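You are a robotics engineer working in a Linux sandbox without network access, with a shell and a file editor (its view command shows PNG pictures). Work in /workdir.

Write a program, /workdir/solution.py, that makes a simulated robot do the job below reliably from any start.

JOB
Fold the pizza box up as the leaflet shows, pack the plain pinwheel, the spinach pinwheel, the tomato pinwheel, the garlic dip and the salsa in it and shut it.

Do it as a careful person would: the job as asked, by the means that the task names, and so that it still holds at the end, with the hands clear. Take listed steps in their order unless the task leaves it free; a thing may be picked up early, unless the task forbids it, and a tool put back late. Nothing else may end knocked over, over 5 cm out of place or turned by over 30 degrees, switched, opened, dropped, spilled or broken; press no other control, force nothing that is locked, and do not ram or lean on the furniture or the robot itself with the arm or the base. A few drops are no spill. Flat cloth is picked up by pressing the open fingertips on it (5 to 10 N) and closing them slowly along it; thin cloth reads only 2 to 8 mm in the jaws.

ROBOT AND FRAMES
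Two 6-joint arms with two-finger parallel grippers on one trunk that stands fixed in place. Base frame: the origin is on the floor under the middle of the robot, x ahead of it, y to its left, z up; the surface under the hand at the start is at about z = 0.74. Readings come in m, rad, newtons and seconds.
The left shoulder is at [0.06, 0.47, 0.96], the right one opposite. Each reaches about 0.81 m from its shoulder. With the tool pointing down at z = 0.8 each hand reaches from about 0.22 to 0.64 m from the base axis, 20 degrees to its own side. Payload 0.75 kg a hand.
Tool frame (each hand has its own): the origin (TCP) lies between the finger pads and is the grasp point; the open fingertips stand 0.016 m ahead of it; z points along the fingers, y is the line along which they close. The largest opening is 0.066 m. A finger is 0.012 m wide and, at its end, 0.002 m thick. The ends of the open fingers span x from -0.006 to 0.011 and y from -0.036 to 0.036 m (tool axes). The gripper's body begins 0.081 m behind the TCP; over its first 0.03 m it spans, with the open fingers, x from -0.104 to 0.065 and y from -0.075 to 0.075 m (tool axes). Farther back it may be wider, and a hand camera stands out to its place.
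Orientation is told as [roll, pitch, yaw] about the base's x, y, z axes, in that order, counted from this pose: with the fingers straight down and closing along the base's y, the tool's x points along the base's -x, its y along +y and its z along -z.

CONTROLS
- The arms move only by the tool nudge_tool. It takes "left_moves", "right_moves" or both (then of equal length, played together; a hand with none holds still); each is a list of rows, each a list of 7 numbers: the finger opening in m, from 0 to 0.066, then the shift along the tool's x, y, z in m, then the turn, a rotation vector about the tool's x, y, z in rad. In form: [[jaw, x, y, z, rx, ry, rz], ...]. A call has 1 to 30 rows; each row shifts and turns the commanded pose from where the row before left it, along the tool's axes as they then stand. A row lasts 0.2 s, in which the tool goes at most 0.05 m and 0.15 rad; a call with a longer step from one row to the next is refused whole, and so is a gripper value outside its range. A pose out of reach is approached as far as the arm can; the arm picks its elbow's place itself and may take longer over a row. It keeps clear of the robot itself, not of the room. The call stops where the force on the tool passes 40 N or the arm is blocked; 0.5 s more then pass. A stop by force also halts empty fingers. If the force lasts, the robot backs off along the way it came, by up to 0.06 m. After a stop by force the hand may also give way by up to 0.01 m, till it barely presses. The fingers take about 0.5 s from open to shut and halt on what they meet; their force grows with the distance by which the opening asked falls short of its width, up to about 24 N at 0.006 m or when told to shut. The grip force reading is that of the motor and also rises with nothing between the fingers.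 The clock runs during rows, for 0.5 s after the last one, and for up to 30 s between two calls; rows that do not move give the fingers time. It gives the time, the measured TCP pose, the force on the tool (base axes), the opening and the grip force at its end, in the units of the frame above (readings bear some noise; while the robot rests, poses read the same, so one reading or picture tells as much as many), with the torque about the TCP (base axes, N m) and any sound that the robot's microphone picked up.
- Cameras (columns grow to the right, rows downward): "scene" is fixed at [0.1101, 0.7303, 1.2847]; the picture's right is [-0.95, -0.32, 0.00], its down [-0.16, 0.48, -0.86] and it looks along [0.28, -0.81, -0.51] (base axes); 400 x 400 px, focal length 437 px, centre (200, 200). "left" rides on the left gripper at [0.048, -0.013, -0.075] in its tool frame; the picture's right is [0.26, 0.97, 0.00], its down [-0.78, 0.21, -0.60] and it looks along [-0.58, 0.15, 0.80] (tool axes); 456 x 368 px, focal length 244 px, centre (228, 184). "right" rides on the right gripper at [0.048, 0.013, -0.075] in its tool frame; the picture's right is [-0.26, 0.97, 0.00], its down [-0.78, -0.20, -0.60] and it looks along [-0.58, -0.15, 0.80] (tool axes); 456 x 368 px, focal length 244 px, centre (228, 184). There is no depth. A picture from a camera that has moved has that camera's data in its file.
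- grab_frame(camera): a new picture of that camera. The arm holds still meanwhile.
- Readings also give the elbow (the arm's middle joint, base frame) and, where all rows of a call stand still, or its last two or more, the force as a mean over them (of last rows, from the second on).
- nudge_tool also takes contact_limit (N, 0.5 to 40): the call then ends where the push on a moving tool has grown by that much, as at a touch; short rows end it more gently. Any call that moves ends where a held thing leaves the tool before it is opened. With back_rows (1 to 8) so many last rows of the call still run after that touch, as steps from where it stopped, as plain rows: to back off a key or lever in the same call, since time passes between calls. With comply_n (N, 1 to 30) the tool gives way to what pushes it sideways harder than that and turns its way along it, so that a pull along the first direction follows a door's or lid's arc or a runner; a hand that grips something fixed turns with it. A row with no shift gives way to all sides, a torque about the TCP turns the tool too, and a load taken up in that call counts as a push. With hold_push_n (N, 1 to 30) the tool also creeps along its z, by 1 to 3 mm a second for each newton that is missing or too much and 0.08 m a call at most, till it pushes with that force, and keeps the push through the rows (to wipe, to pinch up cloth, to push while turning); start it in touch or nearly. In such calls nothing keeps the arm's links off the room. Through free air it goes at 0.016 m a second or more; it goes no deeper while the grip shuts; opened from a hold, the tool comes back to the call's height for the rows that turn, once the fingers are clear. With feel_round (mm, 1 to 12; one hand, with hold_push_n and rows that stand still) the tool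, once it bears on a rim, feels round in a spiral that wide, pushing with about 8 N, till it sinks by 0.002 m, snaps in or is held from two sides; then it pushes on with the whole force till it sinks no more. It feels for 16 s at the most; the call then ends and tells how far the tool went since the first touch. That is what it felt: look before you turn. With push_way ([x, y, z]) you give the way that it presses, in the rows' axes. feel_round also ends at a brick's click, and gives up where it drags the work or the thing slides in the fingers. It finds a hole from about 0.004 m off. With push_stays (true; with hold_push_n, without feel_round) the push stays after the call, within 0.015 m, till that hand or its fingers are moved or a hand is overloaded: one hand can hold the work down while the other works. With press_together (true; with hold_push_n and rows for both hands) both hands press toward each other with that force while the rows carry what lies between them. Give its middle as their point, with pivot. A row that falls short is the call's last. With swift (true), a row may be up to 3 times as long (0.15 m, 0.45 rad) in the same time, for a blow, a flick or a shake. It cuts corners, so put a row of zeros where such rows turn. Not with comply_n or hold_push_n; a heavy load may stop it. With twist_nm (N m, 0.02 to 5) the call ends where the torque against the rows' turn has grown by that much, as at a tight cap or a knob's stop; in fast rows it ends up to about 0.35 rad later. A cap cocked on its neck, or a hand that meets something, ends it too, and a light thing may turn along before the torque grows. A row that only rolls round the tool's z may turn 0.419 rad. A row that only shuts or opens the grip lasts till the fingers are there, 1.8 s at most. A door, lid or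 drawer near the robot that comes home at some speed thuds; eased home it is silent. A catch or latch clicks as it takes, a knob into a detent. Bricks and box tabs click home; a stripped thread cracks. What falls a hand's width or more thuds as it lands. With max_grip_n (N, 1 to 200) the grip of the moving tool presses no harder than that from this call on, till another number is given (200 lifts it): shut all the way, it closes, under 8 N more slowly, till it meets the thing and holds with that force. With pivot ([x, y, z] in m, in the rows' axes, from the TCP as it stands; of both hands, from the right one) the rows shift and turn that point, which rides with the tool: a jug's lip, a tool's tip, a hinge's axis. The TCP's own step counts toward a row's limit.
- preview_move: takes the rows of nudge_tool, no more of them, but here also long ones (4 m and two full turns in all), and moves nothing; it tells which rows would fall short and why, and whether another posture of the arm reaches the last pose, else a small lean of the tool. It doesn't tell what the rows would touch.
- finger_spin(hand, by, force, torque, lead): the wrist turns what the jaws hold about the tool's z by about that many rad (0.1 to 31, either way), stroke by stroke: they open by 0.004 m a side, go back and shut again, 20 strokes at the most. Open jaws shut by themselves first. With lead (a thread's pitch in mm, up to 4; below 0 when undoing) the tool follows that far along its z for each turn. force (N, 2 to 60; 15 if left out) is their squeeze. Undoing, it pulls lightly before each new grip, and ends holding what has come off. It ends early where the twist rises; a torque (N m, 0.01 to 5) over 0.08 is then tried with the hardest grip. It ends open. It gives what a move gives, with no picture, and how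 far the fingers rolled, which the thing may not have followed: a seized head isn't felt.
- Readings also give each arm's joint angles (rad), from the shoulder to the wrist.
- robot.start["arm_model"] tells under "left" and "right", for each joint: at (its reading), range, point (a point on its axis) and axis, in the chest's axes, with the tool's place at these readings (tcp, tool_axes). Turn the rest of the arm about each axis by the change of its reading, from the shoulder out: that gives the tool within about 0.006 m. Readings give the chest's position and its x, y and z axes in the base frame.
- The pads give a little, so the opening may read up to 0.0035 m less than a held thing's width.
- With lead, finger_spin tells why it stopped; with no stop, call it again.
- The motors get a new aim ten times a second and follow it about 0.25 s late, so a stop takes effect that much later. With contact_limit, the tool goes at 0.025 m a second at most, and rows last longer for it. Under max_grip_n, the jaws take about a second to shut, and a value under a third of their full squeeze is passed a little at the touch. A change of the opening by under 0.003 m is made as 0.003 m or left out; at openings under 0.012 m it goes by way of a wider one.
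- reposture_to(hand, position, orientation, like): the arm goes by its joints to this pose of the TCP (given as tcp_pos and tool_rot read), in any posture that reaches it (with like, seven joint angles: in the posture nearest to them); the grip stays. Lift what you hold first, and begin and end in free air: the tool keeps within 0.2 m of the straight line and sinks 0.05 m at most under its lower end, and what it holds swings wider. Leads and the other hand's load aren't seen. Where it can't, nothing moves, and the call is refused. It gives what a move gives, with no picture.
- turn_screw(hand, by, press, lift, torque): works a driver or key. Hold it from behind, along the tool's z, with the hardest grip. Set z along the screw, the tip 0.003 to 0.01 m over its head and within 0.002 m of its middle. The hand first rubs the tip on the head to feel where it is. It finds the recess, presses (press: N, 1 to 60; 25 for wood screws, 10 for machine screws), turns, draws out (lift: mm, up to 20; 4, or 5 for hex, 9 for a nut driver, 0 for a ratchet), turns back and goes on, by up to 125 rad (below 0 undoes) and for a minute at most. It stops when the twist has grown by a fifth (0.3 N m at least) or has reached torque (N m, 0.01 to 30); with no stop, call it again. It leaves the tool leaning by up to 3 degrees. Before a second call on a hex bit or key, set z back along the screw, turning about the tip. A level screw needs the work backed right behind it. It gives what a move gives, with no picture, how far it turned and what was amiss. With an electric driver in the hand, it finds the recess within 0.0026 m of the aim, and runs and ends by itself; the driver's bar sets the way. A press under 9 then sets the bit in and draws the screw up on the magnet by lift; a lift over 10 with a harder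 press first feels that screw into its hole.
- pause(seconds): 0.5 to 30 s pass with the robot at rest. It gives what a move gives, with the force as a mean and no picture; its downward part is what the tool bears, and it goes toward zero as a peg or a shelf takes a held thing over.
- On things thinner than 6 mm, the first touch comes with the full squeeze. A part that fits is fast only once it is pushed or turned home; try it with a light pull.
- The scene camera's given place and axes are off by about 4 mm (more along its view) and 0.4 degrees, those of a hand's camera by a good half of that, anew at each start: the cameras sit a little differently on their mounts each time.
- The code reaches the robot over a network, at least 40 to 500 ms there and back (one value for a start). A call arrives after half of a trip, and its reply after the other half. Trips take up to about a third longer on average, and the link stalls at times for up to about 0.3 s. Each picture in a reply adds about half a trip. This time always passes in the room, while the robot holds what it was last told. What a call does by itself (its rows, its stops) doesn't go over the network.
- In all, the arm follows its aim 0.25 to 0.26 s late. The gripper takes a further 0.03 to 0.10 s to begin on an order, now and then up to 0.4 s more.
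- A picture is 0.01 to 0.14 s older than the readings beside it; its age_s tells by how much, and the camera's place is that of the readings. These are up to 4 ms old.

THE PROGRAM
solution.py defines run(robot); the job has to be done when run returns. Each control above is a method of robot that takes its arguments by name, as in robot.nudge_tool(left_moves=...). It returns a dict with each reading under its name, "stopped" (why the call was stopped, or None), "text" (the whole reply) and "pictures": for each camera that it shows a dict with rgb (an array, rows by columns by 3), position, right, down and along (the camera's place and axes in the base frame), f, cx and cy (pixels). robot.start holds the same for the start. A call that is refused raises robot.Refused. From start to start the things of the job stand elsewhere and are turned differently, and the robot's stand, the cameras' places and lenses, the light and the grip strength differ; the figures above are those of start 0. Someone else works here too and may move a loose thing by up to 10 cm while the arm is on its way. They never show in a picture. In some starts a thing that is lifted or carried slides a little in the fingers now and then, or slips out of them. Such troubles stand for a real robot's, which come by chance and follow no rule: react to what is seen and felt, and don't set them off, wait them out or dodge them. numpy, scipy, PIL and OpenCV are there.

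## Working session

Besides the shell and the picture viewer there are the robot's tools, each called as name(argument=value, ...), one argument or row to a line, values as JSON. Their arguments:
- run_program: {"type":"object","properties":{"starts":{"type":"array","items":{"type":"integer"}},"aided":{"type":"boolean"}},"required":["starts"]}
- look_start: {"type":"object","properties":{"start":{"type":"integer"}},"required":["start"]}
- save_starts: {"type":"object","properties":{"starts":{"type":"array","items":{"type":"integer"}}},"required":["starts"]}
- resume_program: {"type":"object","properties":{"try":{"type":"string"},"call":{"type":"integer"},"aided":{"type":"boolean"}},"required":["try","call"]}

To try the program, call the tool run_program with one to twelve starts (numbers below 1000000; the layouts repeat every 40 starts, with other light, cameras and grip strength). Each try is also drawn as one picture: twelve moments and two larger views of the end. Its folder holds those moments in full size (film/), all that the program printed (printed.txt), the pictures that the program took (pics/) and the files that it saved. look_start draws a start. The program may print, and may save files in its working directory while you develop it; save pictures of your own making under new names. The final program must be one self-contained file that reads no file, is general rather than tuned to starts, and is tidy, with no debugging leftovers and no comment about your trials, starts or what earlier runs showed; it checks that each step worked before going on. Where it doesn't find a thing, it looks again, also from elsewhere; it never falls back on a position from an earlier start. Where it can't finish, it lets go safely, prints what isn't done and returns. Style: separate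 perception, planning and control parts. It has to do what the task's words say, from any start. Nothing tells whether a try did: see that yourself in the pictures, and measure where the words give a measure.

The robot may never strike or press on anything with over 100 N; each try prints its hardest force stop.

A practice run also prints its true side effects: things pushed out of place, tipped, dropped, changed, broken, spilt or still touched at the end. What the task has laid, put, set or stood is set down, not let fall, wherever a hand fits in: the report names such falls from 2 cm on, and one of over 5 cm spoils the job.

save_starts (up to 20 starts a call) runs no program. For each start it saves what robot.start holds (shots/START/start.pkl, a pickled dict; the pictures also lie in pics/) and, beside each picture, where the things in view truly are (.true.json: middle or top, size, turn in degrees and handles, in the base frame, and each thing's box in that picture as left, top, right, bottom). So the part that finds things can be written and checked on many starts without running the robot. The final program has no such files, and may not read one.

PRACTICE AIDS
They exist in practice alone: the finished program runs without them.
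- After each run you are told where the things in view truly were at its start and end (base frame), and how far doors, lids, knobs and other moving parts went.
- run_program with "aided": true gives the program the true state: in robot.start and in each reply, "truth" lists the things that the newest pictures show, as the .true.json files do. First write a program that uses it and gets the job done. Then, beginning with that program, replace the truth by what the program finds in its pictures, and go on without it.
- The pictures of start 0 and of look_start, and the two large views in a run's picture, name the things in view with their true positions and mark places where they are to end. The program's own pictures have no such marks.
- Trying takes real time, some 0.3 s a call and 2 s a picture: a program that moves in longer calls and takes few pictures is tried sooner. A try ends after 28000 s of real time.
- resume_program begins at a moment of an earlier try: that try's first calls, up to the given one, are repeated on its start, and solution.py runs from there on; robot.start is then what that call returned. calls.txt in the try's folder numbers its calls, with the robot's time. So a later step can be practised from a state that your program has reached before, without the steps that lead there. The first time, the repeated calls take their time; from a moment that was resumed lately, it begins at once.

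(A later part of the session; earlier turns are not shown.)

```bash
cd /workdir && cat src/c_plan3.py src/d_arm.py; cat dev/harness.py
```

```text
# ---- the ways in which each action may be done, the best first -------------------------

FLIPS = (1, -1)
ALONG_WALL = (0, -35, 35, -65, 65)


def lifting(name):
    return Action([partial(edge_lift, name, flip, along) for along in ((0,) if "ear" in name else ALONG_WALL) for flip in FLIPS])


def squeezing(name):
    return Action([partial(squeeze_up, name, flip, along) for along in ALONG_WALL for flip in FLIPS])


def pinching(grasps, course, holds=(), push=FREE):
    return Action([partial(handling, grasp, course, push=push) for grasp in grasps], holds)


def slanting_ear_grasps(side):
    s = SIDES[side]
    return [Grasp(side + " back ear", 40, 4 * s, flip, skew * s, SCOOP) for skew in (12, 3, 22) for flip in FLIPS]


def wall_grasps(name, angle=None, out=27, aside=55):
    return [Grasp(name, out, along, flip, skew, angle) for skew in (0, -18, 18) for along in (0, -aside, aside) for flip in FLIPS]


def floor_holds():
    """The left hand keeps the box in place."""
    return [partial(hold_down, "left", (u, v, CARD / 2), lean, heading, OPEN) for u, v, lean, heading in (
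        (0, 10, 32, 100), (0, 20, 38, 115), (-30, 38, 32, 90), (40, 36, 37, 98), (-25, 20, 38, 112), (45, 22, 39, 112))]


def tilting(side):
    """A slanting ear serves as a handle to give its side a first bend."""
    return pinching(slanting_ear_grasps(side), partial(bend, {side + " side": 50}))


def overbending(name):
    if "wing" in name:
        return pinching(wall_grasps(name, 84, 26, 30), partial(bend, {name: 147}), floor_holds())
    return pinching(wall_grasps(name, 84, 33), partial(bend, {name: 146}))


def rolling(ear):
    up = SIDES[ear.split()[0]] * (1 if "back" in ear else -1)
    return pinching([Grasp(ear, 36, 4 * up, flip, skew * up) for skew in (90, 78, 102) for flip in FLIPS],
                    partial(bend, {ear: 150}), floor_holds() if "back" in ear else ())


def tipping_forward():
    grasps = [Grasp(side + " side", 30, -along * SIDES[side], flip, -skew * SIDES[side])
              for side in ("near", "far") for skew in (35, 45) for along in (65, 35) for flip in FLIPS]
    holds = [partial(hold_down, "left", (0, 135, CARD / 2), lean, heading, 14) for lean in (30, 37) for heading in (100, 120)]
    return pinching(grasps, partial(tip, "front wall", 52, 26), holds)


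def rolling_over():
    return Action([partial(roll_over, along, flip, skew) for skew in (15, 27) for along in (15, 40) for flip in FLIPS],
                  [partial(hold_down, "right", (u, -35, CARD / 2), lean, -90, OPEN) for lean in (34, 26) for u in (0, 30)])


def seating_tabs(u):
    return Action([partial(hold_down, "right", (u, 98, 52), lean, heading, OPEN, newtons=26) for lean in (0, 15) for heading in (-90, 90)])


def pressing_lid():
    return Action([partial(hold_down, "right", (0, v, 49), lean, -90, OPEN, newtons=18) for v in (45, 20) for lean in (10, 22, 32)])


def tipping_back():
    return pinching(wall_grasps("front wall"), partial(tip, "back wall", 84, 29), push=down(7))


def raising_wing(wing):
    s = SIDES[wing.split()[0]]
    return pinching([Grasp(wing, 22, -54 * s, flip, -skew * s) for skew in (65, 78, 90) for flip in FLIPS],
                    partial(bend, {wing: 118}), floor_holds())


def raising_flap():
    return pinching([Grasp("flap", 20, along, flip, skew) for skew in (0, -15, 15) for along in (0, -35, 35) for flip in FLIPS],
                    partial(bend, {"flap": 146}), floor_holds())


def pushing_lid(shut=False):
    tucks = [partial(flap_tuck, across, lean) for lean in (36, 41) for across in (0, -30)]
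    return Action([partial(lid_push, shut, across, skew) for skew in (0, -20, 20) for across in (0, -30, 30)],
                  tucks if shut else floor_holds())


SPOTS = [(39, -30), (-40, -36), (-3, 7), (38, 46), (-40, 48)]
SPARE_SPOTS = [(u, v) for v in range(-56, 57, 14) for u in range(-56, 57, 14)]
PACKING_LEANS = 30, 22, 37, 14, 44


def setting_down(spot, leans=PACKING_LEANS, beside=()):
    return Action([partial(set_down, spot, heading, lean, list(beside)) for lean in leans for heading in (-26, -13, -40, 0, 20)])


def picking_up(foot, lean, beside):
    return Action([partial(pick_up, heading, lean + more, beside, foot) for more in (0, -8, 8, -15, 15)
                   for heading in (-25, 0, 25, -50, 50, -75, 75)])


def ferrying(room, foot, others, tray, box):
    """How to take up the disc at `foot` and how to set it down on a free spot in the box, at about the same lean."""
    beside, best, takes = [disc_block(place, 0) for place in others] + rim_blocks(tray), (-3, None, None), {}
    taken = [apply(inverse(box.floor), place)[:2] / MM for place in others]

    def free(spots):
        return [spot for spot in spots if all(np.linalg.norm(spot - place) > 2 * RADIUS + 2 for place in taken)]

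    for spots, enough in ((free(SPOTS), 6), (free(SPARE_SPOTS), 0)):
        for spot, lean in itertools.product(spots, PACKING_LEANS):
            if best[0] >= enough:
                break
            spare, put, _ = room.choose(setting_down(spot, [lean], beside), box, best[0])
            if put:
                takes[lean] = takes.get(lean) or room.choose(picking_up(foot, lean, beside), box)
                best = max(best, (min(spare, takes[lean][0]), takes[lean][1], put), key=lambda way: way[0])
    if not best[1]:
        raise Trouble("there is no room for the hand")
    return partial(pick_up, *best[1].args[:-1]), best[2]


def carrying(box, place):
    grasps = wall_grasps("front wall") if box.angles["inner wall"] > 80 else []
    for side in SIDES:
        if box.angles[side + " side"] > 55:
            grasps += wall_grasps(side + " side", max(84, box.angles[side + " side"]))
        elif box.angles[side + " back ear"] > 12:
            grasps += slanting_ear_grasps(side)
    return pinching(grasps, partial(slide, place))


def dragging(box, place):
    return Action([partial(drag, (u, v, CARD / 2), lean, heading, place)
                   for v in (-90, -170, 0) for u in (0, 50, -50) for lean, heading in ((0, -90), (20, -120))])


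# ======================================================================================
# CONTROL
# ======================================================================================

STIFFNESS = np.array([43, 265, 227, 10.4, 37, 10.4])     # of the joints' servos, N m per rad
ROW_SHIFT, ROW_TURN, ROWS = 0.049, 0.148, 30


def servo_lag(hand, q):
    """How far the joints come to rest off their command: by their load, and either way by friction."""
    load = gravity_torques(hand, q)
    sag = np.array([-0.6, 0, 0, 1, 1.3, -1.3]) + load * [0, 3.2, 3, 16, 12, 0]
    friction = np.array([6, 3, 8.5, 3, 3, 6]) + np.abs(load) * [0, 1.6, 0, 0, 0, 0]
    return sag * 1e-3, friction * 1e-3


class Arm:
    """Moves one hand along true poses, making up for the servos' lag and the readings' errors."""

    def __init__(self, robot, hand, tracker):
        self.robot, self.hand, self.tracker, self.clicks = robot, hand, tracker, 0
        self._read(robot.start)
        self._start_afresh()
        self.jaw, self.loaded, self.partner = min(OPEN, self.width), False, None

    def _read(self, reply):
        self.reply = reply
        rough = np.delete(reply[self.hand + "_joint angles"], 2)
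        fine = arm_joints(self.hand, read_pose(reply, self.hand), rough)
        self.q = fine if fine is not None and np.abs(fine - rough).max() < 0.004 else rough
        self.width = reply[self.hand + "_width"] / MM
        self.squeeze = reply[self.hand + "_gripper_force"]

    def _call(self, control, **arguments):
        try:
            self._read(getattr(self.robot, control)(**arguments))
        except self.robot.Refused as refusal:
            if control == "nudge_tool":
                self._start_afresh()
            raise Trouble(f"the {self.hand} arm refused: {refusal}") from refusal
        self.clicks += str(self.reply.get("heard")).count("click")

    def _start_afresh(self):
        self.aim_q, self.heading, self.push = self.q, np.zeros(6), FREE
        self.trim, self.anchored = np.zeros(6), False
        self.command = arm_chain(self.hand, self.q - servo_lag(self.hand, self.q)[0])[0] @ TIP_TO_TCP

    def _carry_on(self, reply):
        """A stop of the other hand has reset this one's command too, so it takes up its push again."""
        mark = self.aim_q, self.jaw, self.push
        self._read(reply)
        self._start_afresh()
        if mark[2].any():
            self._call("nudge_tool", **{self.hand + "_moves": self._rows_to(*mark)})

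    @property
    def pose(self):
        return self.tracker.hand_pose(self.hand, self.q)

    @property
    def aim(self):
        return self.tracker.hand_pose(self.hand, self.aim_q)

    def _rows_to(self, q, jaw, push):
        self.heading = np.clip(self.heading + (q - self.aim_q) / 0.001, -1, 1)
        self.aim_q, self.jaw, self.push = q, jaw, push
        T, axes, points = arm_chain(self.hand, q)
        sag, friction = servo_lag(self.hand, q)
        torques = np.cross(axes, T[:3, 3] - points) @ push[0] + axes @ np.cross(T[:3, 1], push[1]) * MM
        lead = torques / STIFFNESS + friction * self.heading - sag + self.trim
        target = arm_chain(self.hand, q + lead)[0] @ TIP_TO_TCP
        whole = inverse(self.command) @ target
        count = np.ceil(max(np.linalg.norm(whole[:3, 3]) / ROW_SHIFT,
                            np.linalg.norm(rotation_vector(whole)) / ROW_TURN, 1e-9))
        rows = []
        for left in range(int(count), 0, -1):
            step = blend(np.eye(4), inverse(self.command) @ target, 1 / left)
            rows.append([float(v) for v in (np.clip(jaw, 0, OPEN) * MM, *step[:3, 3], *rotation_vector(step))])
            self.command = self.command @ step
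        self.command = target
        return rows

    def _play(self, marks, **options):
        """Goes through marks of (joints, jaw, push); True if it got to the last one."""
        done, rows = 0, []
        while done < len(marks) or rows:
            while done < len(marks) and len(rows) < ROWS:
                rows += [(done, row) for row in self._rows_to(*marks[done])]
                done += 1
            batch, rows = rows[:ROWS], rows[ROWS:]
            self._call("nudge_tool", **{self.hand + "_moves": [row for _, row in batch]}, **options)
            why = self.reply["stopped"]
            if why or any("out of reach" in key for key in self.reply):
                self._start_afresh()
                if why:
                    self.partner._carry_on(self.reply)
                row = re.search(r"row (\d+)", why or "")
                if not (row and "left the tool" in why):
                    return False
                done, rows = batch[min(int(row[1]), len(batch)) - 1][0], []
        return True

    def follow(self, way, pace=1.0, **options):
        """Goes straight from each step's pose to the next; `pace` 1 is 0.1 m or 25 degrees a second."""
        marks, start = [(self.aim_q, self.jaw, self.push)], self.aim
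        for step in way:
            q, jaw, push = marks[-1]
            whole = inverse(start) @ step.pose
            length = max(np.linalg.norm(whole[:3, 3]) / 0.02, np.linalg.norm(rotation_vector(whole)) / 0.087)
            for k in steps(0, 1, pace / max(length, 1e-6)):
                q = self.tracker.joints_for(self.hand, blend(start, step.pose, k), q)
                if q is None:
                    raise Trouble(f"the {self.hand} hand cannot reach")
                marks.append((q, jaw if step.jaw is None else jaw + k * (step.jaw - jaw),
                              push + k * (step.push - push)))
            start = step.pose
        return self._play(marks[1:], **options)

    def move(self, target=None, jaw=None, push=FREE, **options):
        return self.follow([Step(self.aim if target is None else target, jaw, push)], **options)

    def swing(self, postures, jaw=None):
        """Goes through free air by the joints, from each posture to the next."""
        marks, start = [], self.aim_q
        self.trim = np.zeros(6)
        for posture in postures:
            travel = np.abs(posture - start) @ [0.5, 0.5, 0.4, 0.2, 0.2, 0]
            for k in steps(0, 1, min(0.045 / max(travel, 1e-6), 0.11 / max(np.abs(posture - start).max(), 1e-6))):
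                marks.append((start + k * (posture - start), self.jaw if jaw is None else jaw, FREE))
            start = posture
        arrived = self._play(marks)
        self.anchored &= np.linalg.norm((self.pose - self.aim)[:3, 3]) < 0.012
        self.anchor()
        return arrived

    def anchor(self):
        """In free air, gives the robot an absolute command, from which the rows can then be counted."""
        if self.anchored:
            return
        with suppress(Trouble):
            self._call("reposture_to", hand=self.hand, position=self.command[:3, 3].tolist(),
                       orientation=Rotation.from_matrix((self.command @ DOWN)[:3, :3]).as_euler("xyz").tolist(),
                       like=list(self.reply[self.hand + "_joint angles"]))
            self.anchored = True

    def settle(self, within=1.0):
        """In free air, coaxes the joints to their aims till the hand is that many millimetres off at most."""
        for _ in range(4):
            off = inverse(self.aim) @ self.pose
            if np.linalg.norm(off[:3, 3]) < within * MM and np.linalg.norm(rotation_vector(off)) < within * 0.008:
                return
            short = self.aim_q - self.q
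            behind = np.abs(short) > 0.0008
            self.trim += np.where(behind & (short * self.heading > 0.5 * np.abs(short)), 0.8 * short, 0)
            self.heading = np.where(behind, np.sign(short), self.heading)
            self._play([(self.aim_q, self.jaw, FREE)])

    def insist(self, way, most):
        """Goes step by step, and adds the push that it takes to get to each, up to `most` newtons.
        Tells how far it has fallen short of the last one, in millimetres."""
        extra = short = np.zeros(3)
        for step in way:
            if not self.follow([step._replace(push=step.push + pushing(extra))]):
                raise Trouble(f"the {self.hand} hand was stopped")
            T, axes, points = arm_chain(self.hand, self.q)
            levers, short = np.cross(axes, T[:3, 3] - points), (self.aim - self.pose)[:3, 3]
            extra = extra + 0.6 * np.linalg.solve(levers.T @ (levers / STIFFNESS[:, None]), short)
            extra *= min(1, most / np.linalg.norm(extra))
        return short / MM

    def grip(self, force=200, jaw=0.0):
        return self.move(jaw=jaw, push=self.push, max_grip_n=force)

    def wait(self, seconds):
        self._call("pause", seconds=seconds)

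    def sight(self):
        rgb = self.robot.grab_frame(camera=self.hand)["pictures"][self.hand]["rgb"]
        return self.tracker.sight(self.hand, self.q, self.heading, self.width, rgb, self.loaded)


# ---- dev harness
import pickle,base64,time
np.set_printoptions(precision=1,suppress=True,linewidth=170)
LOG=[]; LIMIT=[1800]
class Enough(Exception): pass
def tname(n): return 'pizza box '+n.replace('far ','left ').replace('near ','right ').replace('wing','lid wing').replace('flap','lid flap')
SHORT={n:''.join(w[0] for w in n.split()).upper() for n in CREASES}; SHORT.update({'far wing':'FWi','near wing':'NWi','flap':'FL'})
class Spy:
    def __init__(s,robot,n=0):
        s.robot,s.start,s.Refused,s.n=robot,robot.start,robot.Refused,n; s.truth={}; s.seen=[]; s.note(robot.start)
    def note(s,r):
        if r.get('truth') is not None:
            s.seen=[t['name'] for t in r['truth']]
            for t in r['truth']: s.truth[t['name']]=t
        s.t=r.get('t',getattr(s,'t',0))
        for k in r:
            if 'reach' in k or 'sound' in k or 'hear' in k or 'short' in k: print('   !!',s.n,k[:40],str(r[k])[:80])
        if r.get('stopped'): print('   STOP',s.n,r['stopped'][:120])
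    def __getattr__(s,k):
        def f(**kw):
            if s.t>LIMIT[0]: raise Enough()
            r=getattr(s.robot,k)(**kw); s.n+=1; s.note(r); return r
        return f
def true_box(spy,old):
    ang={n:spy.truth[tname(n)]['now'] if tname(n) in spy.seen else old.angles[n] for n in CREASES}
    B=Box(np.eye(4),ang); P=[];Q=[]
    if 'pizza box' in spy.seen: P.append([0,0,0]);Q.append(spy.truth['pizza box']['centre'])
    F=B.frames()
    for n in CREASES:
        if tname(n) in spy.seen and all(tname(m) in spy.seen for m in lineage(n)[1:-1]) and 'ear' not in n and 'wing' not in n:
            P.append(F[n][:3,3]);Q.append(spy.truth[tname(n)]['pivot'])
    if not P: return Box(old.floor,ang)
    P,Q=np.array(P,float),np.array(Q); T=old.floor.copy(); b=spy.truth['pizza box']
    flat='pizza box' in spy.seen and b['tilt']==0 and b['centre'][2]<.7425
    if 'pizza box' in spy.seen:
        y=np.radians(b['yaw']+180)
        if flat or abs(np.angle(np.exp(1j*(y-np.arctan2(T[1,0],T[0,0])))))>.05: T[:3,:3]=spin(Z*y)
    R=Rotation.align_vectors(np.r_[Q-Q.mean(0),T[:3,:3].T*.02],np.r_[P-P.mean(0),np.eye(3)*.02])[0].as_matrix()
    if flat: R=spin(Z*np.arctan2(R[1,0],R[0,0]))
    T=pose(R,Q.mean(0)-R@P.mean(0))
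    if flat: T[2,3]=TABLE+CARD*MM/2
    return Box(T,ang)
ONLY=[]
def describe(B):
    e=Rotation.from_matrix(B.floor[:3,:3]).as_euler('xyz',degrees=True); p=B.floor[:3,3]*1e3
    return '[%.0f %.0f %.1fd'%(p[0],p[1],e[2])+(' z%.0f r%.0f p%.0f'%(p[2]-741.3,e[0],e[1]) if abs(e[:2]).max()>.5 or p[2]>743 else '')+'] '+' '.join('%s=%.0f'%(SHORT[n],a) for n,a in B.angles.items() if abs(a)>=2 and (not ONLY or SHORT[n] in ONLY))
def tips(A,B):
    T=inverse(B.floor)@A.pose
    return ' '.join('(%.0f %.0f %.1f)'%tuple(apply(T,[0,sg*A.width/2*MM,0])*1e3+[0,0,1.3]) for sg in((-1,1) if A.width>4 else (0,)))
TRUE=[Box(on_table(.35,-.15,0),{n:0 for n in CREASES})]
def truth():
    if SPY.truth: TRUE[0]=true_box(SPY,TRUE[0])
    return TRUE[0]
def rep(tag,A):
    B=truth()
    print(SPY.n,tag,A.hand[0],'w%.1f g%.0f'%(A.width,A.squeeze),tips(A,B if SPY.truth else A.tracker.box),describe(B) if SPY.truth else ''); return B
def snap(cam='scene',tag=''):
    LOG.append(dict(kind='shot',tag=tag,cam=cam,pic=SPY.grab_frame(camera=cam)['pictures'][cam]))
def checkpoint(name,W):
    W.right.wait(.5)
    st=dict(n=SPY.n,truth=SPY.truth,true=TRUE[0],tracker={k:v for k,v in W.tracker.__dict__.items() if k not in('last','free_views')},things=W.room.things,
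            W={k:v for k,v in W.__dict__.items() if k not in('tracker','arms','left','right','room','view')},
            arms={h:{k:v for k,v in a.__dict__.items() if k not in('robot','tracker','reply','partner')} for h,a in W.arms.items()})
    pickle.dump(plain(st),open(f'cp_{name}.pkl','wb'))
def plain(o):
    if isinstance(o,Box): return ('Box',o.floor,o.angles)
    if isinstance(o,dict): return {k:plain(v) for k,v in o.items()}
    return o
def unplain(o):
    if isinstance(o,tuple) and len(o)==3 and isinstance(o[0],str) and o[0]=='Box': return Box(*o[1:])
    if isinstance(o,dict): return {k:unplain(v) for k,v in o.items()}
    return o
def begin(robot,make):
    global SPY
    st=unplain(pickle.loads(base64.b64decode(RESUME))) if RESUME else None
    SPY=Spy(robot,st['n'] if st else 0)
    if st: SPY.start={**robot.start,'pictures':{h:dict(right=X,down=Y,along=Z,position=X,f=1,cx=1,cy=1,rgb=np.zeros((2,2,3))) for h in SIGN}}
    W=make(SPY)
    if st:
        SPY.truth={**st['truth'],**SPY.truth}; TRUE[0]=st['true']
        W.tracker.__dict__.update(st['tracker']); W.room.things={k:[(*b,False)[:4] for b in t] for k,t in st['things'].items()}; W.__dict__.update(st['W'])
        if not W.tracker.lookalikes: W.tracker.lookalikes=[f for k,t in W.room.things.items() for b in t for f in faces(inverse(b[0]),-b[1]/MM,b[1]/MM)]
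        for h,a in W.arms.items(): a.__dict__.update({k:v for k,v in st['arms'][h].items() if k!='lost'})
    return W
def savelog(): pickle.dump(LOG,open('log.pkl','wb'))
_play=Arm._play
def play(s,rows,**o):
    if not rows: return True
    m=min(joint_margin(r[0]) for r in rows)
    if m<.02: print('   LIMIT',np.degrees(min((r[0] for r in rows),key=joint_margin)))
    ok=_play(s,rows,**o); LOG.append(dict(kind='move',hand=s.hand,n=SPY.n,q=s.q,aim=s.aim_q,heading=s.heading,trim=s.trim.copy(),push=s.push,rows=len(rows),err=(s.pose-s.aim)[:3,3]*1e3,f=s.reply[s.hand+'_force'])); return ok
Arm._play=play
_sight=Tracker.sight
def sight(s,*a): SPY.shot=a; return _sight(s,*a)
Tracker.sight=sight
_correct=Tracker.correct
QUIET=[False]
def correct(s,si,search=0.):
    x,P,rv=s.state.copy(),s.covariance.copy(),dict(s.rival); t=time.process_time(); v=_correct(s,si,search); t=time.process_time()-t; B=truth(); E=s._box(s.last.state)
    d=inverse(B.floor)@E.floor
    bad=' '.join('%s=%.0f%+.0f~%.0f'%(SHORT[n],B.angles[n],E.angles[n]-B.angles[n],s.doubt(s.bends([n]))) for n in CREASES if abs(E.angles[n]-B.angles[n])>2.5)
    tag='%s %s%s m%.0f s%.1f z%.0f'%(si.hand[0],v[:4],'*' if search else '',s.last.matched,s.last.stray,s.last.surprise)+(' err %.0f %.0f %.1fd %s'%(*(E.floor-B.floor)[:2,3]*1e3,np.degrees(np.arctan2(d[1,0],d[0,0])),bad) if SPY.truth else ' '+describe(E))
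    if not QUIET[0] or v!=FITS: print(SPY.n,'  #%d'%sum(l['kind']=='shot' for l in LOG),tag)
    LOG.append(dict(kind='shot',tag=tag,cam=si.hand,args=SPY.shot[:4],pic=dict(rgb=SPY.shot[4]),x=x,P=P.astype('f8'),search=search,alike=s.lookalikes,rival=rv,fit=s.last.state.copy(),white=s.white[si.hand],mount=s.mount[si.hand],lens=s.lens[si.hand],floor=B.floor,angles=B.angles,n=SPY.n,cpu=t,
                    truth={n:SPY.truth[n] for n in SPY.seen if 'pizza' not in n}))
    return v
Tracker.correct=correct
TALK=[True]; FINE=[99]
def lead(arm,way,**o):
    n=FINE[0] if len(way)>8 else 99
    for k in range(0,max(len(way),1),n):
        ok=arm.follow(way[k:k+n],**o)
        if TALK[0] and way: rep('   .',arm)
        if not ok: break
    if not ok: raise Trouble(f"the {arm.hand} hand was stopped")
Hands.lead=staticmethod(lead)
_doing=Hands.doing
def doing(s,action,slip,creases,or_else=()):
    sp,o,h=s.room.choose(action,s.box)
    def nm(o): return o and o.func.__name__+str([tuple(a) if isinstance(a,Grasp) else a.func.__name__ if isinstance(a,partial) else a for a in o.args if not isinstance(a,np.ndarray)]).replace("'","").replace('right, ','')
    print(SPY.n,'==',nm(o),nm(h) or '','spare %.0f t=%.0f'%(sp,SPY.t),describe(truth()) if SPY.truth and not TALK[0] else ''); return _doing(s,action,slip,creases,or_else)
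Hands.doing=doing
_insist=Arm.insist
def insist(s,way,most):
    f=s.follow
    def follow(w,**o):
        r=f(w,**o); TALK[0] and rep('   i e%.0f,%.0f,%.0f F%.0f,%.0f,%.0f'%(*(s.aim-s.pose)[:3,3]*1e3,*s.push[0]),s); return r
    s.follow=follow
    try: return _insist(s,way,most)
    finally: del s.follow
Arm.insist=insist
_print=print; OUT=open('out.txt','w')
def print(*a): _print(*a,file=OUT,flush=True)

def goods(W):
    B=truth(); o=[]
    for n in GOODS:
        t=SPY.truth.get(n)
        if t:
            c=np.array(t['centre']); l=apply(inverse(B.floor),c)*1e3
            o.append('%s'%n[:2]+('[%.0f %.0f %.0f]'%(*l[:2],c[2]*1e3-740) if abs(l[:2]).max()<100 else '(%.0f %.0f %.0f)'%(*c[:2]*1e3,c[2]*1e3-740))+(' tilt%.0f'%t['tilt'] if t['tilt'] else ''))
    return ' '.join(o)
_name_discs=name_discs
def name_discs(discs,known):
    f=_name_discs(discs,known); SPY.discs=discs,f; return f
_spot=Workplace.spot
def spot(s,*a):
    r=_spot(s,*a); d,f=SPY.discs; LOG[-1]['discs']=[tuple(x) for x in d]
    if not QUIET[0] or TALK[0]: print(SPY.n,'  spot',' '.join('%s%.2f'%(n[:2],f[n].roundness)+('(%.0f,%.0f)'%tuple((s.goods[n]-SPY.truth[n]['centre'])[:2]*1e3) if n in SPY.truth else '') for n in r),'| other',' '.join('%.2f'%x.roundness for x in d if not any(x is y for y in f.values()) and x.roundness>.5))
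    return r
Workplace.spot=spot
_ferry=Hands.ferry
def ferry(s,n):
    print(SPY.n,'== ferry',n,'t=%.0f'%SPY.t)
    try: return _ferry(s,n)
    finally: print('    ',goods(s))
Hands.ferry=ferry
_held=Hands._feel_for
def held(s,n):
    if TALK[0] and n in SPY.truth: print('     held w%.1f g%.1f'%(s.left.width,s.left.squeeze),np.round(apply(inverse(s.left.pose),SPY.truth[n]['centre'])*1e3),'tilt',SPY.truth[n]['tilt'],'z%.0f'%(SPY.truth[n]['centre'][2]*1e3-740))
    return _held(s,n)
Hands._feel_for=held
def wall(tag,A):
    a=[SPY.truth[tname(n)]['now'] for n in ('front wall','wall top','inner wall')]; h=np.radians(np.cumsum(a)); L=np.array([48.9,6.9,50.1]); B=truth()
    T=inverse(B.floor)@A.pose
    print(SPY.n,tag,'w%.1f g%.0f'%(A.width,A.squeeze),'%.1f %.1f %.1f'%tuple(a),'tab v%.1f z%.1f'%(101.6+L@np.cos(h),L@np.sin(h)),tips(A,B),'lean%.0f'%np.degrees(np.arcsin(-T[1,2])),'' if all(tname(n) in SPY.seen for n in ('front wall','wall top','inner wall')) else 'STALE', 'z%.0f'%(B.floor[2,3]*1e3-741.3) if B.floor[2,3]>.743 else '')
```

```bash
cd /workdir && cat src/c_plan.py
```

```text
# ======================================================================================
# PLANNING
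# ======================================================================================

FREE = np.zeros((2, 3))
Step = namedtuple("Step", "pose jaw push box", defaults=(None, FREE, None))


def pushing(force, at=0.0):
    """A force that the hand exerts, `at` millimetres from its middle along its closing line."""
    return np.array([force, np.multiply(force, at)])


def down(newtons, at=0.0):
    return pushing(-Z * newtons, at)


Action = namedtuple("Action", "options holds", defaults=((),))
AMPLE, ENOUGH, TOO_TIGHT = 14, 3, -3     # millimetres to spare, beyond the margins of things


class Trouble(Exception):
    """A step that cannot be done or did not work."""


def at_crease(crease, out, along, up, rise, flip, skew=0.0, offset=0.0):
    """A hand pose in a crease's frame. The hand's back points `rise` degrees up from the flat
    panel, leans by `skew` along the crease, and its jaws close across the crease. The point
    (out, along, up) lies `offset` from the hand's middle toward the inner finger."""
    grasp = pose(np.array([[0, 0, -1], [-flip, 0, 0], [0, flip, 0.0]]))
    return crease @ shift(out, along, up) @ turn(Y, -rise) @ shift(z=-offset) @ turn(Z, skew) @ grasp


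def on_panel(crease, angle, out, along, flip, skew=0.0, ahead=0.0):
    """The hand with its fingertips on either face of a panel that is folded by `angle`."""
    return at_crease(crease @ turn(Y, -angle), out, along, 0, ahead, flip, skew)


# ---- keeping clear -------------------------------------------------------------------

def block(frame, low, high, margin, rounded=False):
    """A solid between two corners (mm) of a frame, to be kept `margin` millimetres away from."""
    low, high = np.array(low, float), np.array(high, float)
    return inverse(frame @ shift(*(low + high) / 2)), np.abs(high - low) / 2 * MM, margin * MM, rounded


def disc_block(foot, margin):
    return block(pose(position=foot), (-RADIUS, -RADIUS, 0), (RADIUS, RADIUS, HEIGHT), margin, True)


def tray_blocks(tray):
    """The tray, and the space over it where the goods may lie."""
    corner, inner = TRAY * [0.5, 0.5, 1], TRAY * [0.5, 0.5, 0] + [-15, -15, TRAY_FLOOR + HEIGHT]
    return [block(tray, high * [-1, -1, 0], high, 8) for high in (corner, inner)]


def rim_blocks(tray):
    corner = TRAY * [0.5, 0.5, 1]
    return [block(tray @ turn(Z, half), low, corner, 0) for half in (0, 180)
            for low in ((corner[0] - TRAY_RIM, -corner[1], 0), (-corner[0], corner[1] - TRAY_RIM, 0))]


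def beam(a, b, radius, margin):
    frame = pose(Rotation.align_vectors([b - a], [Z])[0].as_matrix(), a)
    return block(frame, (-radius, -radius, -radius), (radius, radius, np.linalg.norm(b - a) / MM + radius), margin)


class Solids:
    def __init__(self, blocks):
        self.to_local, self.halves, self.margins, self.rounded = (np.array(part) for part in zip(*blocks))

    def gap(self, points, radii):
        """How many millimetres a set of balls has to spare."""
        local = points @ self.to_local[:, :3, :3].transpose(0, 2, 1) + self.to_local[:, None, :3, 3]
        local[self.rounded] = np.linalg.norm(local[self.rounded, :, :2], axis=2)[..., None] * X + local[self.rounded] * Z
        beyond = np.abs(local) - self.halves[:, None]
        distance = np.linalg.norm(np.maximum(beyond, 0), axis=2) + np.minimum(beyond.max(2), 0)
        return (distance - radii - self.margins[:, None]).min() / MM


HAND_PARTS = [((-35, -75, -127), (35, 75, -97)), ((-104, -25, -150), (-35, 25, -100)), ((35, -30, -125), (62, 30, -90))]
FINGER_SECTIONS = np.array([(0, -1.3, 8.2, 0, 3), (15, -7, 11, 1.5, 9), (30, -12, 14, 3, 15), (50, -19, 17, 5, 22),
                            (75, -25, 17, 7, 28)])     # so far behind the tip: least and most x, least and most y


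def hand_points(pitch):
    return np.concatenate([
        np.stack(np.meshgrid(*[np.linspace(a, b, int((b - a) / pitch) + 2) for a, b in zip(*part)]), -1).reshape(-1, 3)
        for part in HAND_PARTS]) * MM


def finger_points(backs):
    sections = np.array([np.interp(backs, FINGER_SECTIONS[:, 0], column) for column in FINGER_SECTIONS.T]).T
    return np.array([(x, y, -back) for back, x0, x1, y0, y1 in sections for x in (x0, (x0 + x1) / 2, x1) for y in (y0, y1)])


def both_fingers(points, jaw):
    points = (points + [0, jaw / 2, 0]) * MM
    return np.r_[points, points * [1, -1, 1]]


HAND_POINTS, FINGER_POINTS = hand_points(26), finger_points(FINGER_SECTIONS[:, 0])
FINE_HAND_POINTS, FINE_FINGER_POINTS = hand_points(8), finger_points(np.arange(0, 76, 4))
ROBOT = Solids([block(np.eye(4), (-200, -620, 770), (160, 620, 830), 22)]
               + [block(pose(position=shoulder), low, high, 22) for shoulder in SHOULDER.values()
                  for low, high in (((-100, -100, -130), (90, 100, -85)), ((-55, -55, -85), (55, 55, 30)))])


def arm_balls(T, joints, jaw):
    """Balls (middles, radii) that cover a hand, its wrist and its forearm; the fingers' come first."""
    hand = apply(T, np.r_[both_fingers(FINGER_POINTS, jaw), HAND_POINTS])
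    links = np.r_[np.linspace(apply(T, (0, 0, -0.15)), joints[4], 3), np.linspace(joints[4], joints[2], 9)[1:]]
    return np.r_[hand, links], np.r_[np.zeros(len(hand)), np.full(len(links), 0.036)]


def box_blocks(box, margin):
    return [block(frame, PANELS[name].outline.min(0) / MM, PANELS[name].outline.max(0) / MM, margin)
            for name, frame in box.frames().items()]


def table_block(margin):
    return block(np.eye(4), (-1000, -1500, 0), (1500, 1500, TABLE / MM), margin)


class Room:
    """What the arms must keep clear of, and ways and viewpoints that do so."""

    def __init__(self, tracker, arms):
        self.tracker, self.arms, self.random = tracker, arms, np.random.default_rng(0)
        self.things = {"unseen": [block(np.eye(4), (500, -900, 740), (900, 900, 1010), 0),
                                  block(np.eye(4), (150, -900, 740), (900, 900, 870), 0)]}

    def _things(self, but=()):
        return [part for name, thing in self.things.items() if name not in but for part in thing]

    def _arm_blocks(self, hand, q, jaw, margin):
        T, joints = self.tracker.arm(hand, q)
        return [block(T, *part, margin) for part in HAND_PARTS] + [
            block(T, (-20, -jaw / 2 - 22, -97), (16, jaw / 2 + 22, 0), margin - 10),
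            beam(apply(T, (0, 0, -0.15)), joints[4], 36, margin), beam(joints[4], joints[2], 36, margin),
            beam(joints[2], joints[1], 40, margin)]

    def solids(self, hand):
        """All that is in the way of a hand that travels."""
        other = self.arms[OTHER[hand]]
        return Solids([table_block(12)] + self._things() + box_blocks(self.tracker.box, 26 if self.arms[hand].loaded else 14)
                      + self._arm_blocks(other.hand, other.q, other.jaw, 30))

    def gap(self, hand, q, jaw, solids):
        """The millimetres that a posture has to spare; the joints' ends and a straight wrist count as well."""
        T, _, joints = arm_chain(hand, q)
        reach = (0.602 - np.linalg.norm(joints[4] - joints[0])) / MM
        return min(ROBOT.gap(*arm_balls(T, joints, jaw)), solids.gap(*arm_balls(*self.tracker.arm(hand, q), jaw)),
                   (joint_margin(q) - 0.04) * 200, (q[4] - 0.22) * 200, reach)

    def spare(self, plan, holder=None, floor=-1000):
        """The millimetres that an arm has to spare while its fingers work on the box, beside
        a hand that holds the box down. Below `floor`, the exact figure does not matter."""
        blocks = self._things(("tray", "goods") if plan.close else ())
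        if holder:
            blocks += self._arm_blocks(holder.hand, self.tracker.joints_for(holder.hand, holder.contact), holder.start.jaw, 25)
        solids, least, postures = Solids(blocks), np.inf, [None]
        for step in plan.samples:
            postures.append(self.tracker.joints_for(plan.hand, step.pose, postures[-1]))
            least = -1000 if postures[-1] is None else min(least, self.gap(plan.hand, postures[-1], step.jaw, solids))
            if least <= floor:
                return least
        for step, q in zip(plan.samples, postures[1:]):
            points, radii = (part[2 * len(FINGER_POINTS):] for part in arm_balls(*self.tracker.arm(plan.hand, q), 0))
            gap = Solids([table_block(2)] + (box_blocks(step.box, 2) if step.box else [])).gap(points, radii)
            least = min(least, gap) if gap < 0 else least
        if plan.close:
            points, solids = np.r_[both_fingers(FINE_FINGER_POINTS, plan.start.jaw), FINE_HAND_POINTS], Solids(plan.close)
            least = min(least, *(3 * solids.gap(apply(step.pose, points), 0) for step in plan["near"][1:]))
        return least

    def room_for(self, box):
        """The millimetres that the box has to spare at its place."""
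        points = np.concatenate([apply(frame, RIMS[name][0][::3]) for name, frame in box.frames().items()])
        return min(Solids(self._things()).gap(points, 0) + 6, ROBOT.gap(points, 0) + 16)

    def _room_on_way(self, plan, box):
        """The millimetres that the box has to spare while it is moved, if that is too little and less than it has now."""
        least = min((self.room_for(step.box) for step in plan.samples if step.box), default=AMPLE)
        return least if least < min(0, self.room_for(box)) - 2 else AMPLE

    def choose(self, action, box, floor=-1000):
        """The first way of doing an action that has ample room, or else the roomiest: (spare, option, hold)."""
        best, most = (floor, None, None), self._room_on_way(action.options[0](box), box)
        for hold in action.holds or [None]:
            holder = hold and hold(box)
            limit = min(most, self.spare(holder, floor=best[0])) if hold else most
            for option in action.options:
                if best[0] >= limit:
                    break
                spare = min(limit, self.spare(option(box), holder, best[0]))
                if spare > best[0]:
                    best = spare, option, hold
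            if best[0] >= most:
                break
        return best

    def place_for(self, needs, liked, box, carry):
        """The place nearest to a liked one where the box has room for some actions, given as
        (action, crease angles), and to which `carry` can bring it: (spare, place)."""
        def distance(offset):
            return np.linalg.norm(np.multiply(offset, (1, 0.7, 2.5)))

        best = -60, None
        for offset in sorted(itertools.product(range(-45, 46, 15), range(-80, 81, 20), range(-15, 16, 5)), key=distance):
            if best[0] >= max(ENOUGH + 1 - distance(offset) / 40, AMPLE - distance(offset) / 4):
                break
            place = on_table(liked[0] + offset[0] * MM, liked[1] + offset[1] * MM, np.radians(liked[2] + offset[2]))
            spare = min(AMPLE, self.room_for(box.placed(place)) + AMPLE / 2)
            for need in list(needs) if spare > best[0] else ():
                spare = min(spare, self.choose(need[0], box.bent(need[1]).placed(place), best[0] + 1)[0])
                if spare <= best[0] + 1:
                    needs, spare = [need] + [other for other in needs if other is not need], best[0]
                    break
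            if spare > best[0]:
                way = self.choose(carry(place), box, max(best[0] - AMPLE / 2, TOO_TIGHT))
                if way[1]:
                    best = max(best, (min(spare, way[0] + AMPLE / 2), place), key=lambda pair: pair[0])
        return best

    def route(self, hand, goal, jaw):
        """Postures that lead through free air from where the arm is to the goal."""
        start, solids = self.arms[hand].aim_q, self.solids(hand)
        nodes = [start, goal] + [q for end in (start, goal) for q in self._ways_out(hand, end)]
        ends = [(q, min(0, self.gap(hand, q, jaw, solids)) - 1.5) for q in (start, goal)]

        def free(a, b):
            for k in sorted(steps(0, 1, 0.014 / max(travel(a, b), 1e-6)), key=lambda k: abs(k - 0.5)):
                q = a + k * (b - a)
                allowed = min(least * max(0, 1 - travel(q, end) / 0.12) for end, least in ends)
                if self.gap(hand, q, jaw, solids) < allowed - 0.5:
                    return False
            return True

        known = {}
        for _ in range(5):
            lengths = np.array([[travel(a, b) + 0.1 * np.abs(a - b).max() + 0.02 for b in nodes] for a in nodes])
            while True:
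                for pair in (pair for pair, ok in known.items() if not ok):
                    lengths[pair] = lengths[pair[::-1]] = np.inf
                before = dijkstra(lengths, indices=1, return_predecessors=True)[1]
                if before[0] < 0:
                    break
                path = [0]
                while path[-1] != 1:
                    path.append(before[path[-1]])
                for pair in zip(path, path[1:]):
                    if pair not in known:
                        known[pair] = free(nodes[pair[0]], nodes[pair[1]])
                    if not known[pair]:
                        break
                else:
                    return [nodes[k] for k in path[1:]]
            tries = (start + self.random.random(6) * (goal - start) + self.random.normal([0, -0.3, 0, 0, 0, 0], 0.35)
                     for _ in range(400))
            nodes += itertools.islice((q for q in tries if self.gap(hand, q, jaw, solids) > 8), 10)
        raise Trouble(f"the {hand} hand finds no free way")

    def _ways_out(self, hand, q):
        T = self.tracker.hand_pose(hand, q)
        poses = [T @ shift(z=-40), T @ shift(z=-90), shift(z=50) @ T, shift(z=130) @ T]
        postures = [self.tracker.joints_for(hand, place, q) for place in poses]
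        return [q for q in postures + [q - [0, 0.25, 0, 0, 0, 0], q - [0, 0.6, -0.1, 0, 0, 0]] if q is not None]

    def viewpoints(self, hand, target, like, distances, spread=50, count=40):
        """Free postures, turned up to `spread` degrees from the pose `like`, that show the target above the fingers."""
        solids, found = self.solids(hand), []
        focal, centre, _ = self.tracker.lens[hand]
        for _ in range(count * 15):
            turned = self.random.uniform(-1, 1, 3) * np.radians(spread) * [0.8, 0.8, 1.4]
            place = pose(like[:3, :3] @ spin(turned)) @ self.tracker.mount[hand]
            ray = place[:3, :3] @ np.r_[(self.random.uniform((180, 75), (290, 125)) - centre) / focal, 1]
            place[:3, 3] = target - ray / np.linalg.norm(ray) * self.random.uniform(*distances)
            q = self.tracker.joints_for(hand, place @ inverse(self.tracker.mount[hand]))
            if q is not None and ray[2] < -0.3 and self.gap(hand, q, OPEN, solids) > 6:
                found.append(q)
            if len(found) == count:
                break
        return found


def travel(a, b):
    """About how far the hand's parts go between two postures, in metres."""
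    return np.abs(a - b) @ [0.5, 0.5, 0.4, 0.2, 0.2, 0.1]


def leaning(hand, place, lean):
    """The hand over a place, its back leaning toward its shoulder and its camera on that side."""
    away = place - SHOULDER[hand]
    return pose(position=place) @ turn(Z, np.degrees(np.arctan2(away[1], away[0]))) @ turn(Y, -lean) @ DOWN
```

```bash
cd /workdir && cat src/e_work.py; ls runs | tail -20; cat runs/065*/out.txt
```

```text
class Workplace:
    """Both arms with what is known about the room: goes to places and looks at things."""

    def __init__(self, robot):
        self.tracker = Tracker(robot.start)
        self.arms = {hand: Arm(robot, hand, self.tracker) for hand in SIGN}
        self.left, self.right = self.arms["left"], self.arms["right"]
        self.left.partner, self.right.partner = self.right, self.left
        self.room = Room(self.tracker, self.arms)
        self.tray, self.view, self.alarms, self.goods = None, None, {}, {}

    @property
    def box(self):
        return self.tracker.box

    @property
    def clicks(self):
        return self.left.clicks + self.right.clicks

    def go(self, arm, goal, jaw=OPEN):
        """Through free air to a pose or a posture."""
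        q = goal if np.ndim(goal) == 1 else self.tracker.joints_for(arm.hand, goal)
        if q is None:
            raise Trouble(f"the {arm.hand} hand cannot reach")
        arm.anchor()
        jaw = 0 if arm.loaded else jaw
        if not arm.swing(self.room.route(arm.hand, q, max(jaw, arm.width)), jaw):
            raise Trouble(f"the {arm.hand} arm was stopped on its way")

    def park(self, arm):
        rest = pose(position=(0.29, -0.52 * SIGN[arm.hand], 1.06)) @ DOWN
        if np.linalg.norm((arm.pose - rest)[:3, 3]) > 0.03:
            self.go(arm, rest)

    def look(self, arm, search=0.0):
        sight = arm.sight()
        verdict = self.tracker.correct(sight, search)
        self.view = self.tracker.camera(arm.hand, arm.q, arm.heading), sight.picture
        return verdict

    def look_at(self, arm, target, distances, like=DOWN, spread=30):
        """Takes the nearest of some viewpoints of a place."""
        views = self.room.viewpoints(arm.hand, np.asarray(target), like, distances, spread, 8)
        views = views or self.room.viewpoints(arm.hand, np.asarray(target), like, (0.15, 0.55), 80, 4)
        if not views:
            raise Trouble(f"the {arm.hand} hand finds nowhere to look from")
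        self.go(arm, min(views, key=lambda q: travel(q, arm.q)))

    def find_box(self, arm, within=0.13):
        """Looks for the box from high up, wherever it has got to."""
        for attempt in range(6):
            self.look_at(arm, apply(self.box.floor, (0, self.room.random.uniform(-0.08, 0.05), 0)), (0.34, 0.46),
                         spread=20 + 10 * attempt)
            if self.look(arm, within) == FITS and self.tracker.last.matched > 300:
                return
        raise Trouble("the box is not to be seen")

    def study(self, arm, spots, measures, within, distances=(0.14, 0.3), tries=4, decide=False):
        """Looks at some spots, given as hand poses, till the doubt about some measures is small; to `decide`,
        also till the estimate has no rival. Tells whether the box has been seen to be as estimated."""
        tracker, seen = self.tracker, False

        def drawback(q):
            telling = np.log(tracker.contrast(arm.hand, q) + 200) if decide and tracker.rival else 0
            return np.log(tracker.doubt(measures, arm.hand, q) + within / 2) + 0.25 * travel(q, arm.q) - telling / 2

        for attempt in range(tries):
            views = [q for T in spots for q in self.room.viewpoints(
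                arm.hand, T[:3, 3], T, distances, 45 + 10 * attempt, 40 // len(spots))]
            if not views:
                distances = (distances[0], distances[1] + 0.1)
                continue
            self.go(arm, min(views, key=drawback))
            verdict = self.look(arm)
            if verdict == DIFFERS and self.look(arm, 0.05) != FITS:
                self.find_box(arm)
            seen |= verdict != UNCLEAR
            if verdict == FITS and tracker.doubt(measures) < within and not (decide and tracker.rival):
                break
        return seen

    def check(self, arm, creases):
        """Looks how far some creases are bent."""
        creases = list({**dict.fromkeys(creases), **self.tracker.rival})
        places = [apply(self.box.frame(name), PANELS[name].outline.mean(0)) for name in creases]
        spots = [leaning(arm.hand, place, 15) @ turn(Z, roll) for place in places for roll in (-70, 0, 70)]
        if not self.study(arm, spots, self.tracker.bends(creases), 1.5, tries=5, decide=True):
            raise Trouble("the box is not clearly seen")
        self.tracker.rival = {}

    def box_is_elsewhere(self, arm):
        """Looks whether the box has left its place. An alarm that has just proved false is not raised again."""
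        last = self.alarms.pop(arm.hand, None)
        if self.look(arm) != DIFFERS or last is not None and np.linalg.norm(last - self.box.floor[:3, 3]) < 0.008:
            return False
        self.alarms[arm.hand] = self.box.floor[:3, 3]
        self.tracker.expect(slip=30)
        return True

    def in_box(self, place, edge=72):
        return np.abs(apply(inverse(self.box.floor), place)[:2]).max() < edge * MM

    def _ground(self, place):
        if self.in_box(place, 97):
            return TABLE + CARD * MM
        return TABLE + TRAY_FLOOR * MM * (np.abs(apply(inverse(self.tray), place) / MM) < TRAY / 2)[:2].all()

    def spot(self, middle, within):
        """Notes where the left camera shows goods round a place, and returns their names."""
        self.look(self.left)
        camera, picture = self.view
        found = name_discs(find_discs(camera, picture, middle, within), self.goods)
        for name, disc in found.items():
            self.goods[name] = camera.on_level(camera.pixels(disc.top), self._ground(disc.top) + HEIGHT * MM) - Z * HEIGHT * MM
        self.room.things["goods"] = [disc_block(foot, 10) for foot in self.goods.values()]
        return list(found)

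    def seek(self, name, first):
        """Looks for one of the goods: at a likely place, then at the tray, the box and all round them."""
        tray, box = self.tray[:3, 3], self.box.floor[:3, 3]
        for attempt, place in enumerate([first, first, tray, box] + [tray, (tray + box) / 2, box] * 3):
            place = place + self.room.random.normal(0, 0.008 * attempt, 3) * [1, 1, 0]
            self.look_at(self.left, place, (0.22, 0.34), leaning("left", place, 5), 25 + 3 * attempt)
            if name in self.spot(place, 0.2):
                return
        self.goods.pop(name, None)
        raise Trouble(f"the {name} is not to be seen")

    def survey(self):
        """Finds the blank and what stands round it, and learns the errors of both arms on the blank's outline."""
        right, left = self.right, self.left
        for arm in (right, left):
            arm.anchor()
        self.park(left)
        self.find_box(right, 0.2)
        self.room.things["unseen"] = [block(np.eye(4), (500, -900, 740), (900, 900, 1010), 0),
                                      block(np.eye(4), (150, 0, 740), (900, 900, 870), 0)]
        self._learn_arm(right, [(u, v) for u in (-120, 120) for v in (-260, -120, 100)], 3)
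        leaflet = self._find(right, find_leaflet, (0.66, -0.2, 0.84), turn(Y, -50) @ DOWN, "leaflet")
        self.room.things["leaflet"] = [block(leaflet, -LEAFLET / 2 * [0, 1, 0], LEAFLET * [0, 0.5, 1] + [150, 0, 0], 14)]
        self.tracker.lookalikes += faces(leaflet, -LEAFLET / 2 * [0, 1, 0], LEAFLET * [0, 0.5, 1])
        self.room.things["unseen"] = [block(np.eye(4), (150, 0, 740), (900, 900, 870), 0)]
        self._learn_arm(right, [(u, v) for u in (-120, 120) for v in (-260, -120, 100)], 4)
        self.park(right)
        self._learn_arm(left, [(u, 150) for u in (-100, 0, 100)], 3, (0.28, 0.42))
        self.find_tray((0.44, 0.2, TABLE))
        self.look_at(left, (0.43, 0.42, TABLE), (0.36, 0.46))
        self.look(left)
        clutter = [(np.eye(4), (*spots.min(0) / MM, 740), (*spots.max(0) / MM, 855)) for spots in find_clutter(*self.view)]
        self.room.things["clutter"] = [block(*heap, 10) for heap in clutter]
        for thing in clutter + [(self.tray, -TRAY / 2 * [0.85, 0.8, 0], TRAY / 2 * [0.85, 0.8, 4])]:
            self.tracker.lookalikes += faces(*thing)
        del self.room.things["unseen"]
        self._learn_arm(left, [(u, 150) for u in (-100, 0, 100)], 4)

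    def find_tray(self, near):
        self.tray = self._find(self.left, find_tray, near, DOWN, "tray")
        self.room.things["tray"] = tray_blocks(self.tray)

    def _learn_arm(self, arm, places, looks, distances=(0.14, 0.36)):
        spots = [leaning(arm.hand, apply(self.box.floor, np.array([u, v, 0]) * MM), 30) @ turn(X, lean) @ turn(Z, roll)
                 for (u, v), (lean, roll) in zip(itertools.cycle(places), itertools.product((-25, 25), (-100, 0, 100)))]
        misses = np.concatenate([self.tracker.misses(arm.hand, T, "floor") for T in spots])
        joints = np.degrees(np.eye(len(FIRST_SPREAD))[PART[arm.hand, "joints"]])
        self.study(arm, spots, np.r_[misses, joints], 0, distances, looks)

    def _find(self, arm, finder, where, like, name):
        views = []
        for attempt in range(6):
            self.look_at(arm, where + self.room.random.normal(0, 0.02 * attempt, 3) * [1, 1, 0], (0.34, 0.48), like)
            self.look(arm)
            views.append(self.view)
            found = finder(views[-3:]) if len(views) > 1 else None
            if found is not None:
                return found
        raise Trouble(f"the {name} is not to be seen")
062_start0
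063_start1
063_start13
063_start16
063_start2
063_start5
063_start7
064_start10
064_start13
064_start18
064_start19
064_start3
064_start4
064_start41
064_start45
064_start56
064_start6
064_start8
064_start9
065_start8
302   #0 r fits m311 s0.1 z1 err -1 -1 -0.4d WT=70+16~3 IW=109-15~3
304   #1 r fits m585 s0.0 z2 err -1 -1 -0.3d WT=70+16~3 IW=109-15~3
306   #2 r fits m789 s0.1 z7 err -2 0 -0.4d WT=70+16~3 IW=109-15~3
308   #3 r fits m483 s0.0 z5 err -1 -0 -0.4d WT=70+16~3 IW=109-15~3
310   #4 r fits m514 s0.0 z1 err -1 -1 -0.4d WT=70+16~3 IW=109-15~3
310 == clamp[0, 1]  spare 14 t=764 [395 -154 0.5d] FW=90 WT=70 IW=109 FS=89 FFE=90 FBE=-2 NS=89 NFE=90 NBE=-3
313   #5 r fits m285 s0.0 z0 err -1 -1 -0.4d WT=70+16~3 IW=109-15~3
314 start w34.0 g0 89.8 69.7 108.6 tab v93.6 z1.2 (1 113 86.1) (0 79 86.2) lean0  
315 near w34.0 g0 89.8 69.7 108.6 tab v93.6 z1.2 (-0 113 4.4) (-0 79 4.4) lean0  
316 grip w8.4 g22 90.0 70.6 109.6 tab v95.3 z1.1 (-0 102 3.1) (-0 93 3.1) lean-0  
317 wait w8.4 g22 89.9 70.8 109.3 tab v95.2 z1.1 (0 102 3.1) (-0 93 3.1) lean-0  
318 open w18.2 g0 89.8 69.9 108.3 tab v93.6 z1.2 (0 106 3.1) (0 88 3.1) lean-0  
319 grip w8.4 g22 89.9 72.2 108.0 tab v95.2 z0.9 (0 101 3.0) (0 93 3.0) lean-0  
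320 open w18.2 g0 89.8 69.8 108.5 tab v93.6 z1.2 (0 106 3.0) (0 87 3.0) lean-0  
321 grip w8.4 g21 90.0 70.9 109.2 tab v95.2 z1.1 (0 101 3.1) (0 93 3.1) lean-0  
322 open w18.2 g0 89.8 69.8 108.4 tab v93.6 z1.2 (0 106 3.1) (0 87 3.1) lean-0  
323 grip w8.4 g22 90.0 71.1 109.1 tab v95.2 z1.0 (1 101 3.0) (1 93 3.0) lean-0  
324 rock8 w9.1 g22 90.5 72.5 107.6 tab v95.1 z0.8 (0 102 3.2) (0 93 2.2) lean-6  z3
325 rock-8 w8.4 g22 89.9 71.7 108.5 tab v95.2 z1.0 (0 101 2.5) (0 93 2.6) lean0  z14
326 rock0 w8.4 g22 89.9 71.8 108.4 tab v95.2 z1.0 (-0 102 5.1) (-0 93 5.1) lean-0  
327 left w30.2 g0 89.8 69.9 108.3 tab v93.6 z1.2 (0 111 81.9) (0 81 81.9) lean-0  
327 == hold_down[(0, 98, 52), 0, -90, 66.0]  spare 14 t=796 [395 -153 0.5d] FW=90 WT=70 IW=108 FS=88 FFE=90 FBE=-2 NS=88 NFE=90 NBE=-3
329   #7 r fits m498 s0.0 z1 err -1 -0 -0.4d WT=70+16~3 IW=108-14~4
331   #8 r fits m480 s0.0 z7 err -1 -1 -0.4d WT=70+17~3 IW=108-15~4
334 pressed w65.9 g0 89.7 70.0 108.0 tab v93.4 z1.2 (33 96 143.1) (-33 96 143.1) lean-0  
0
```

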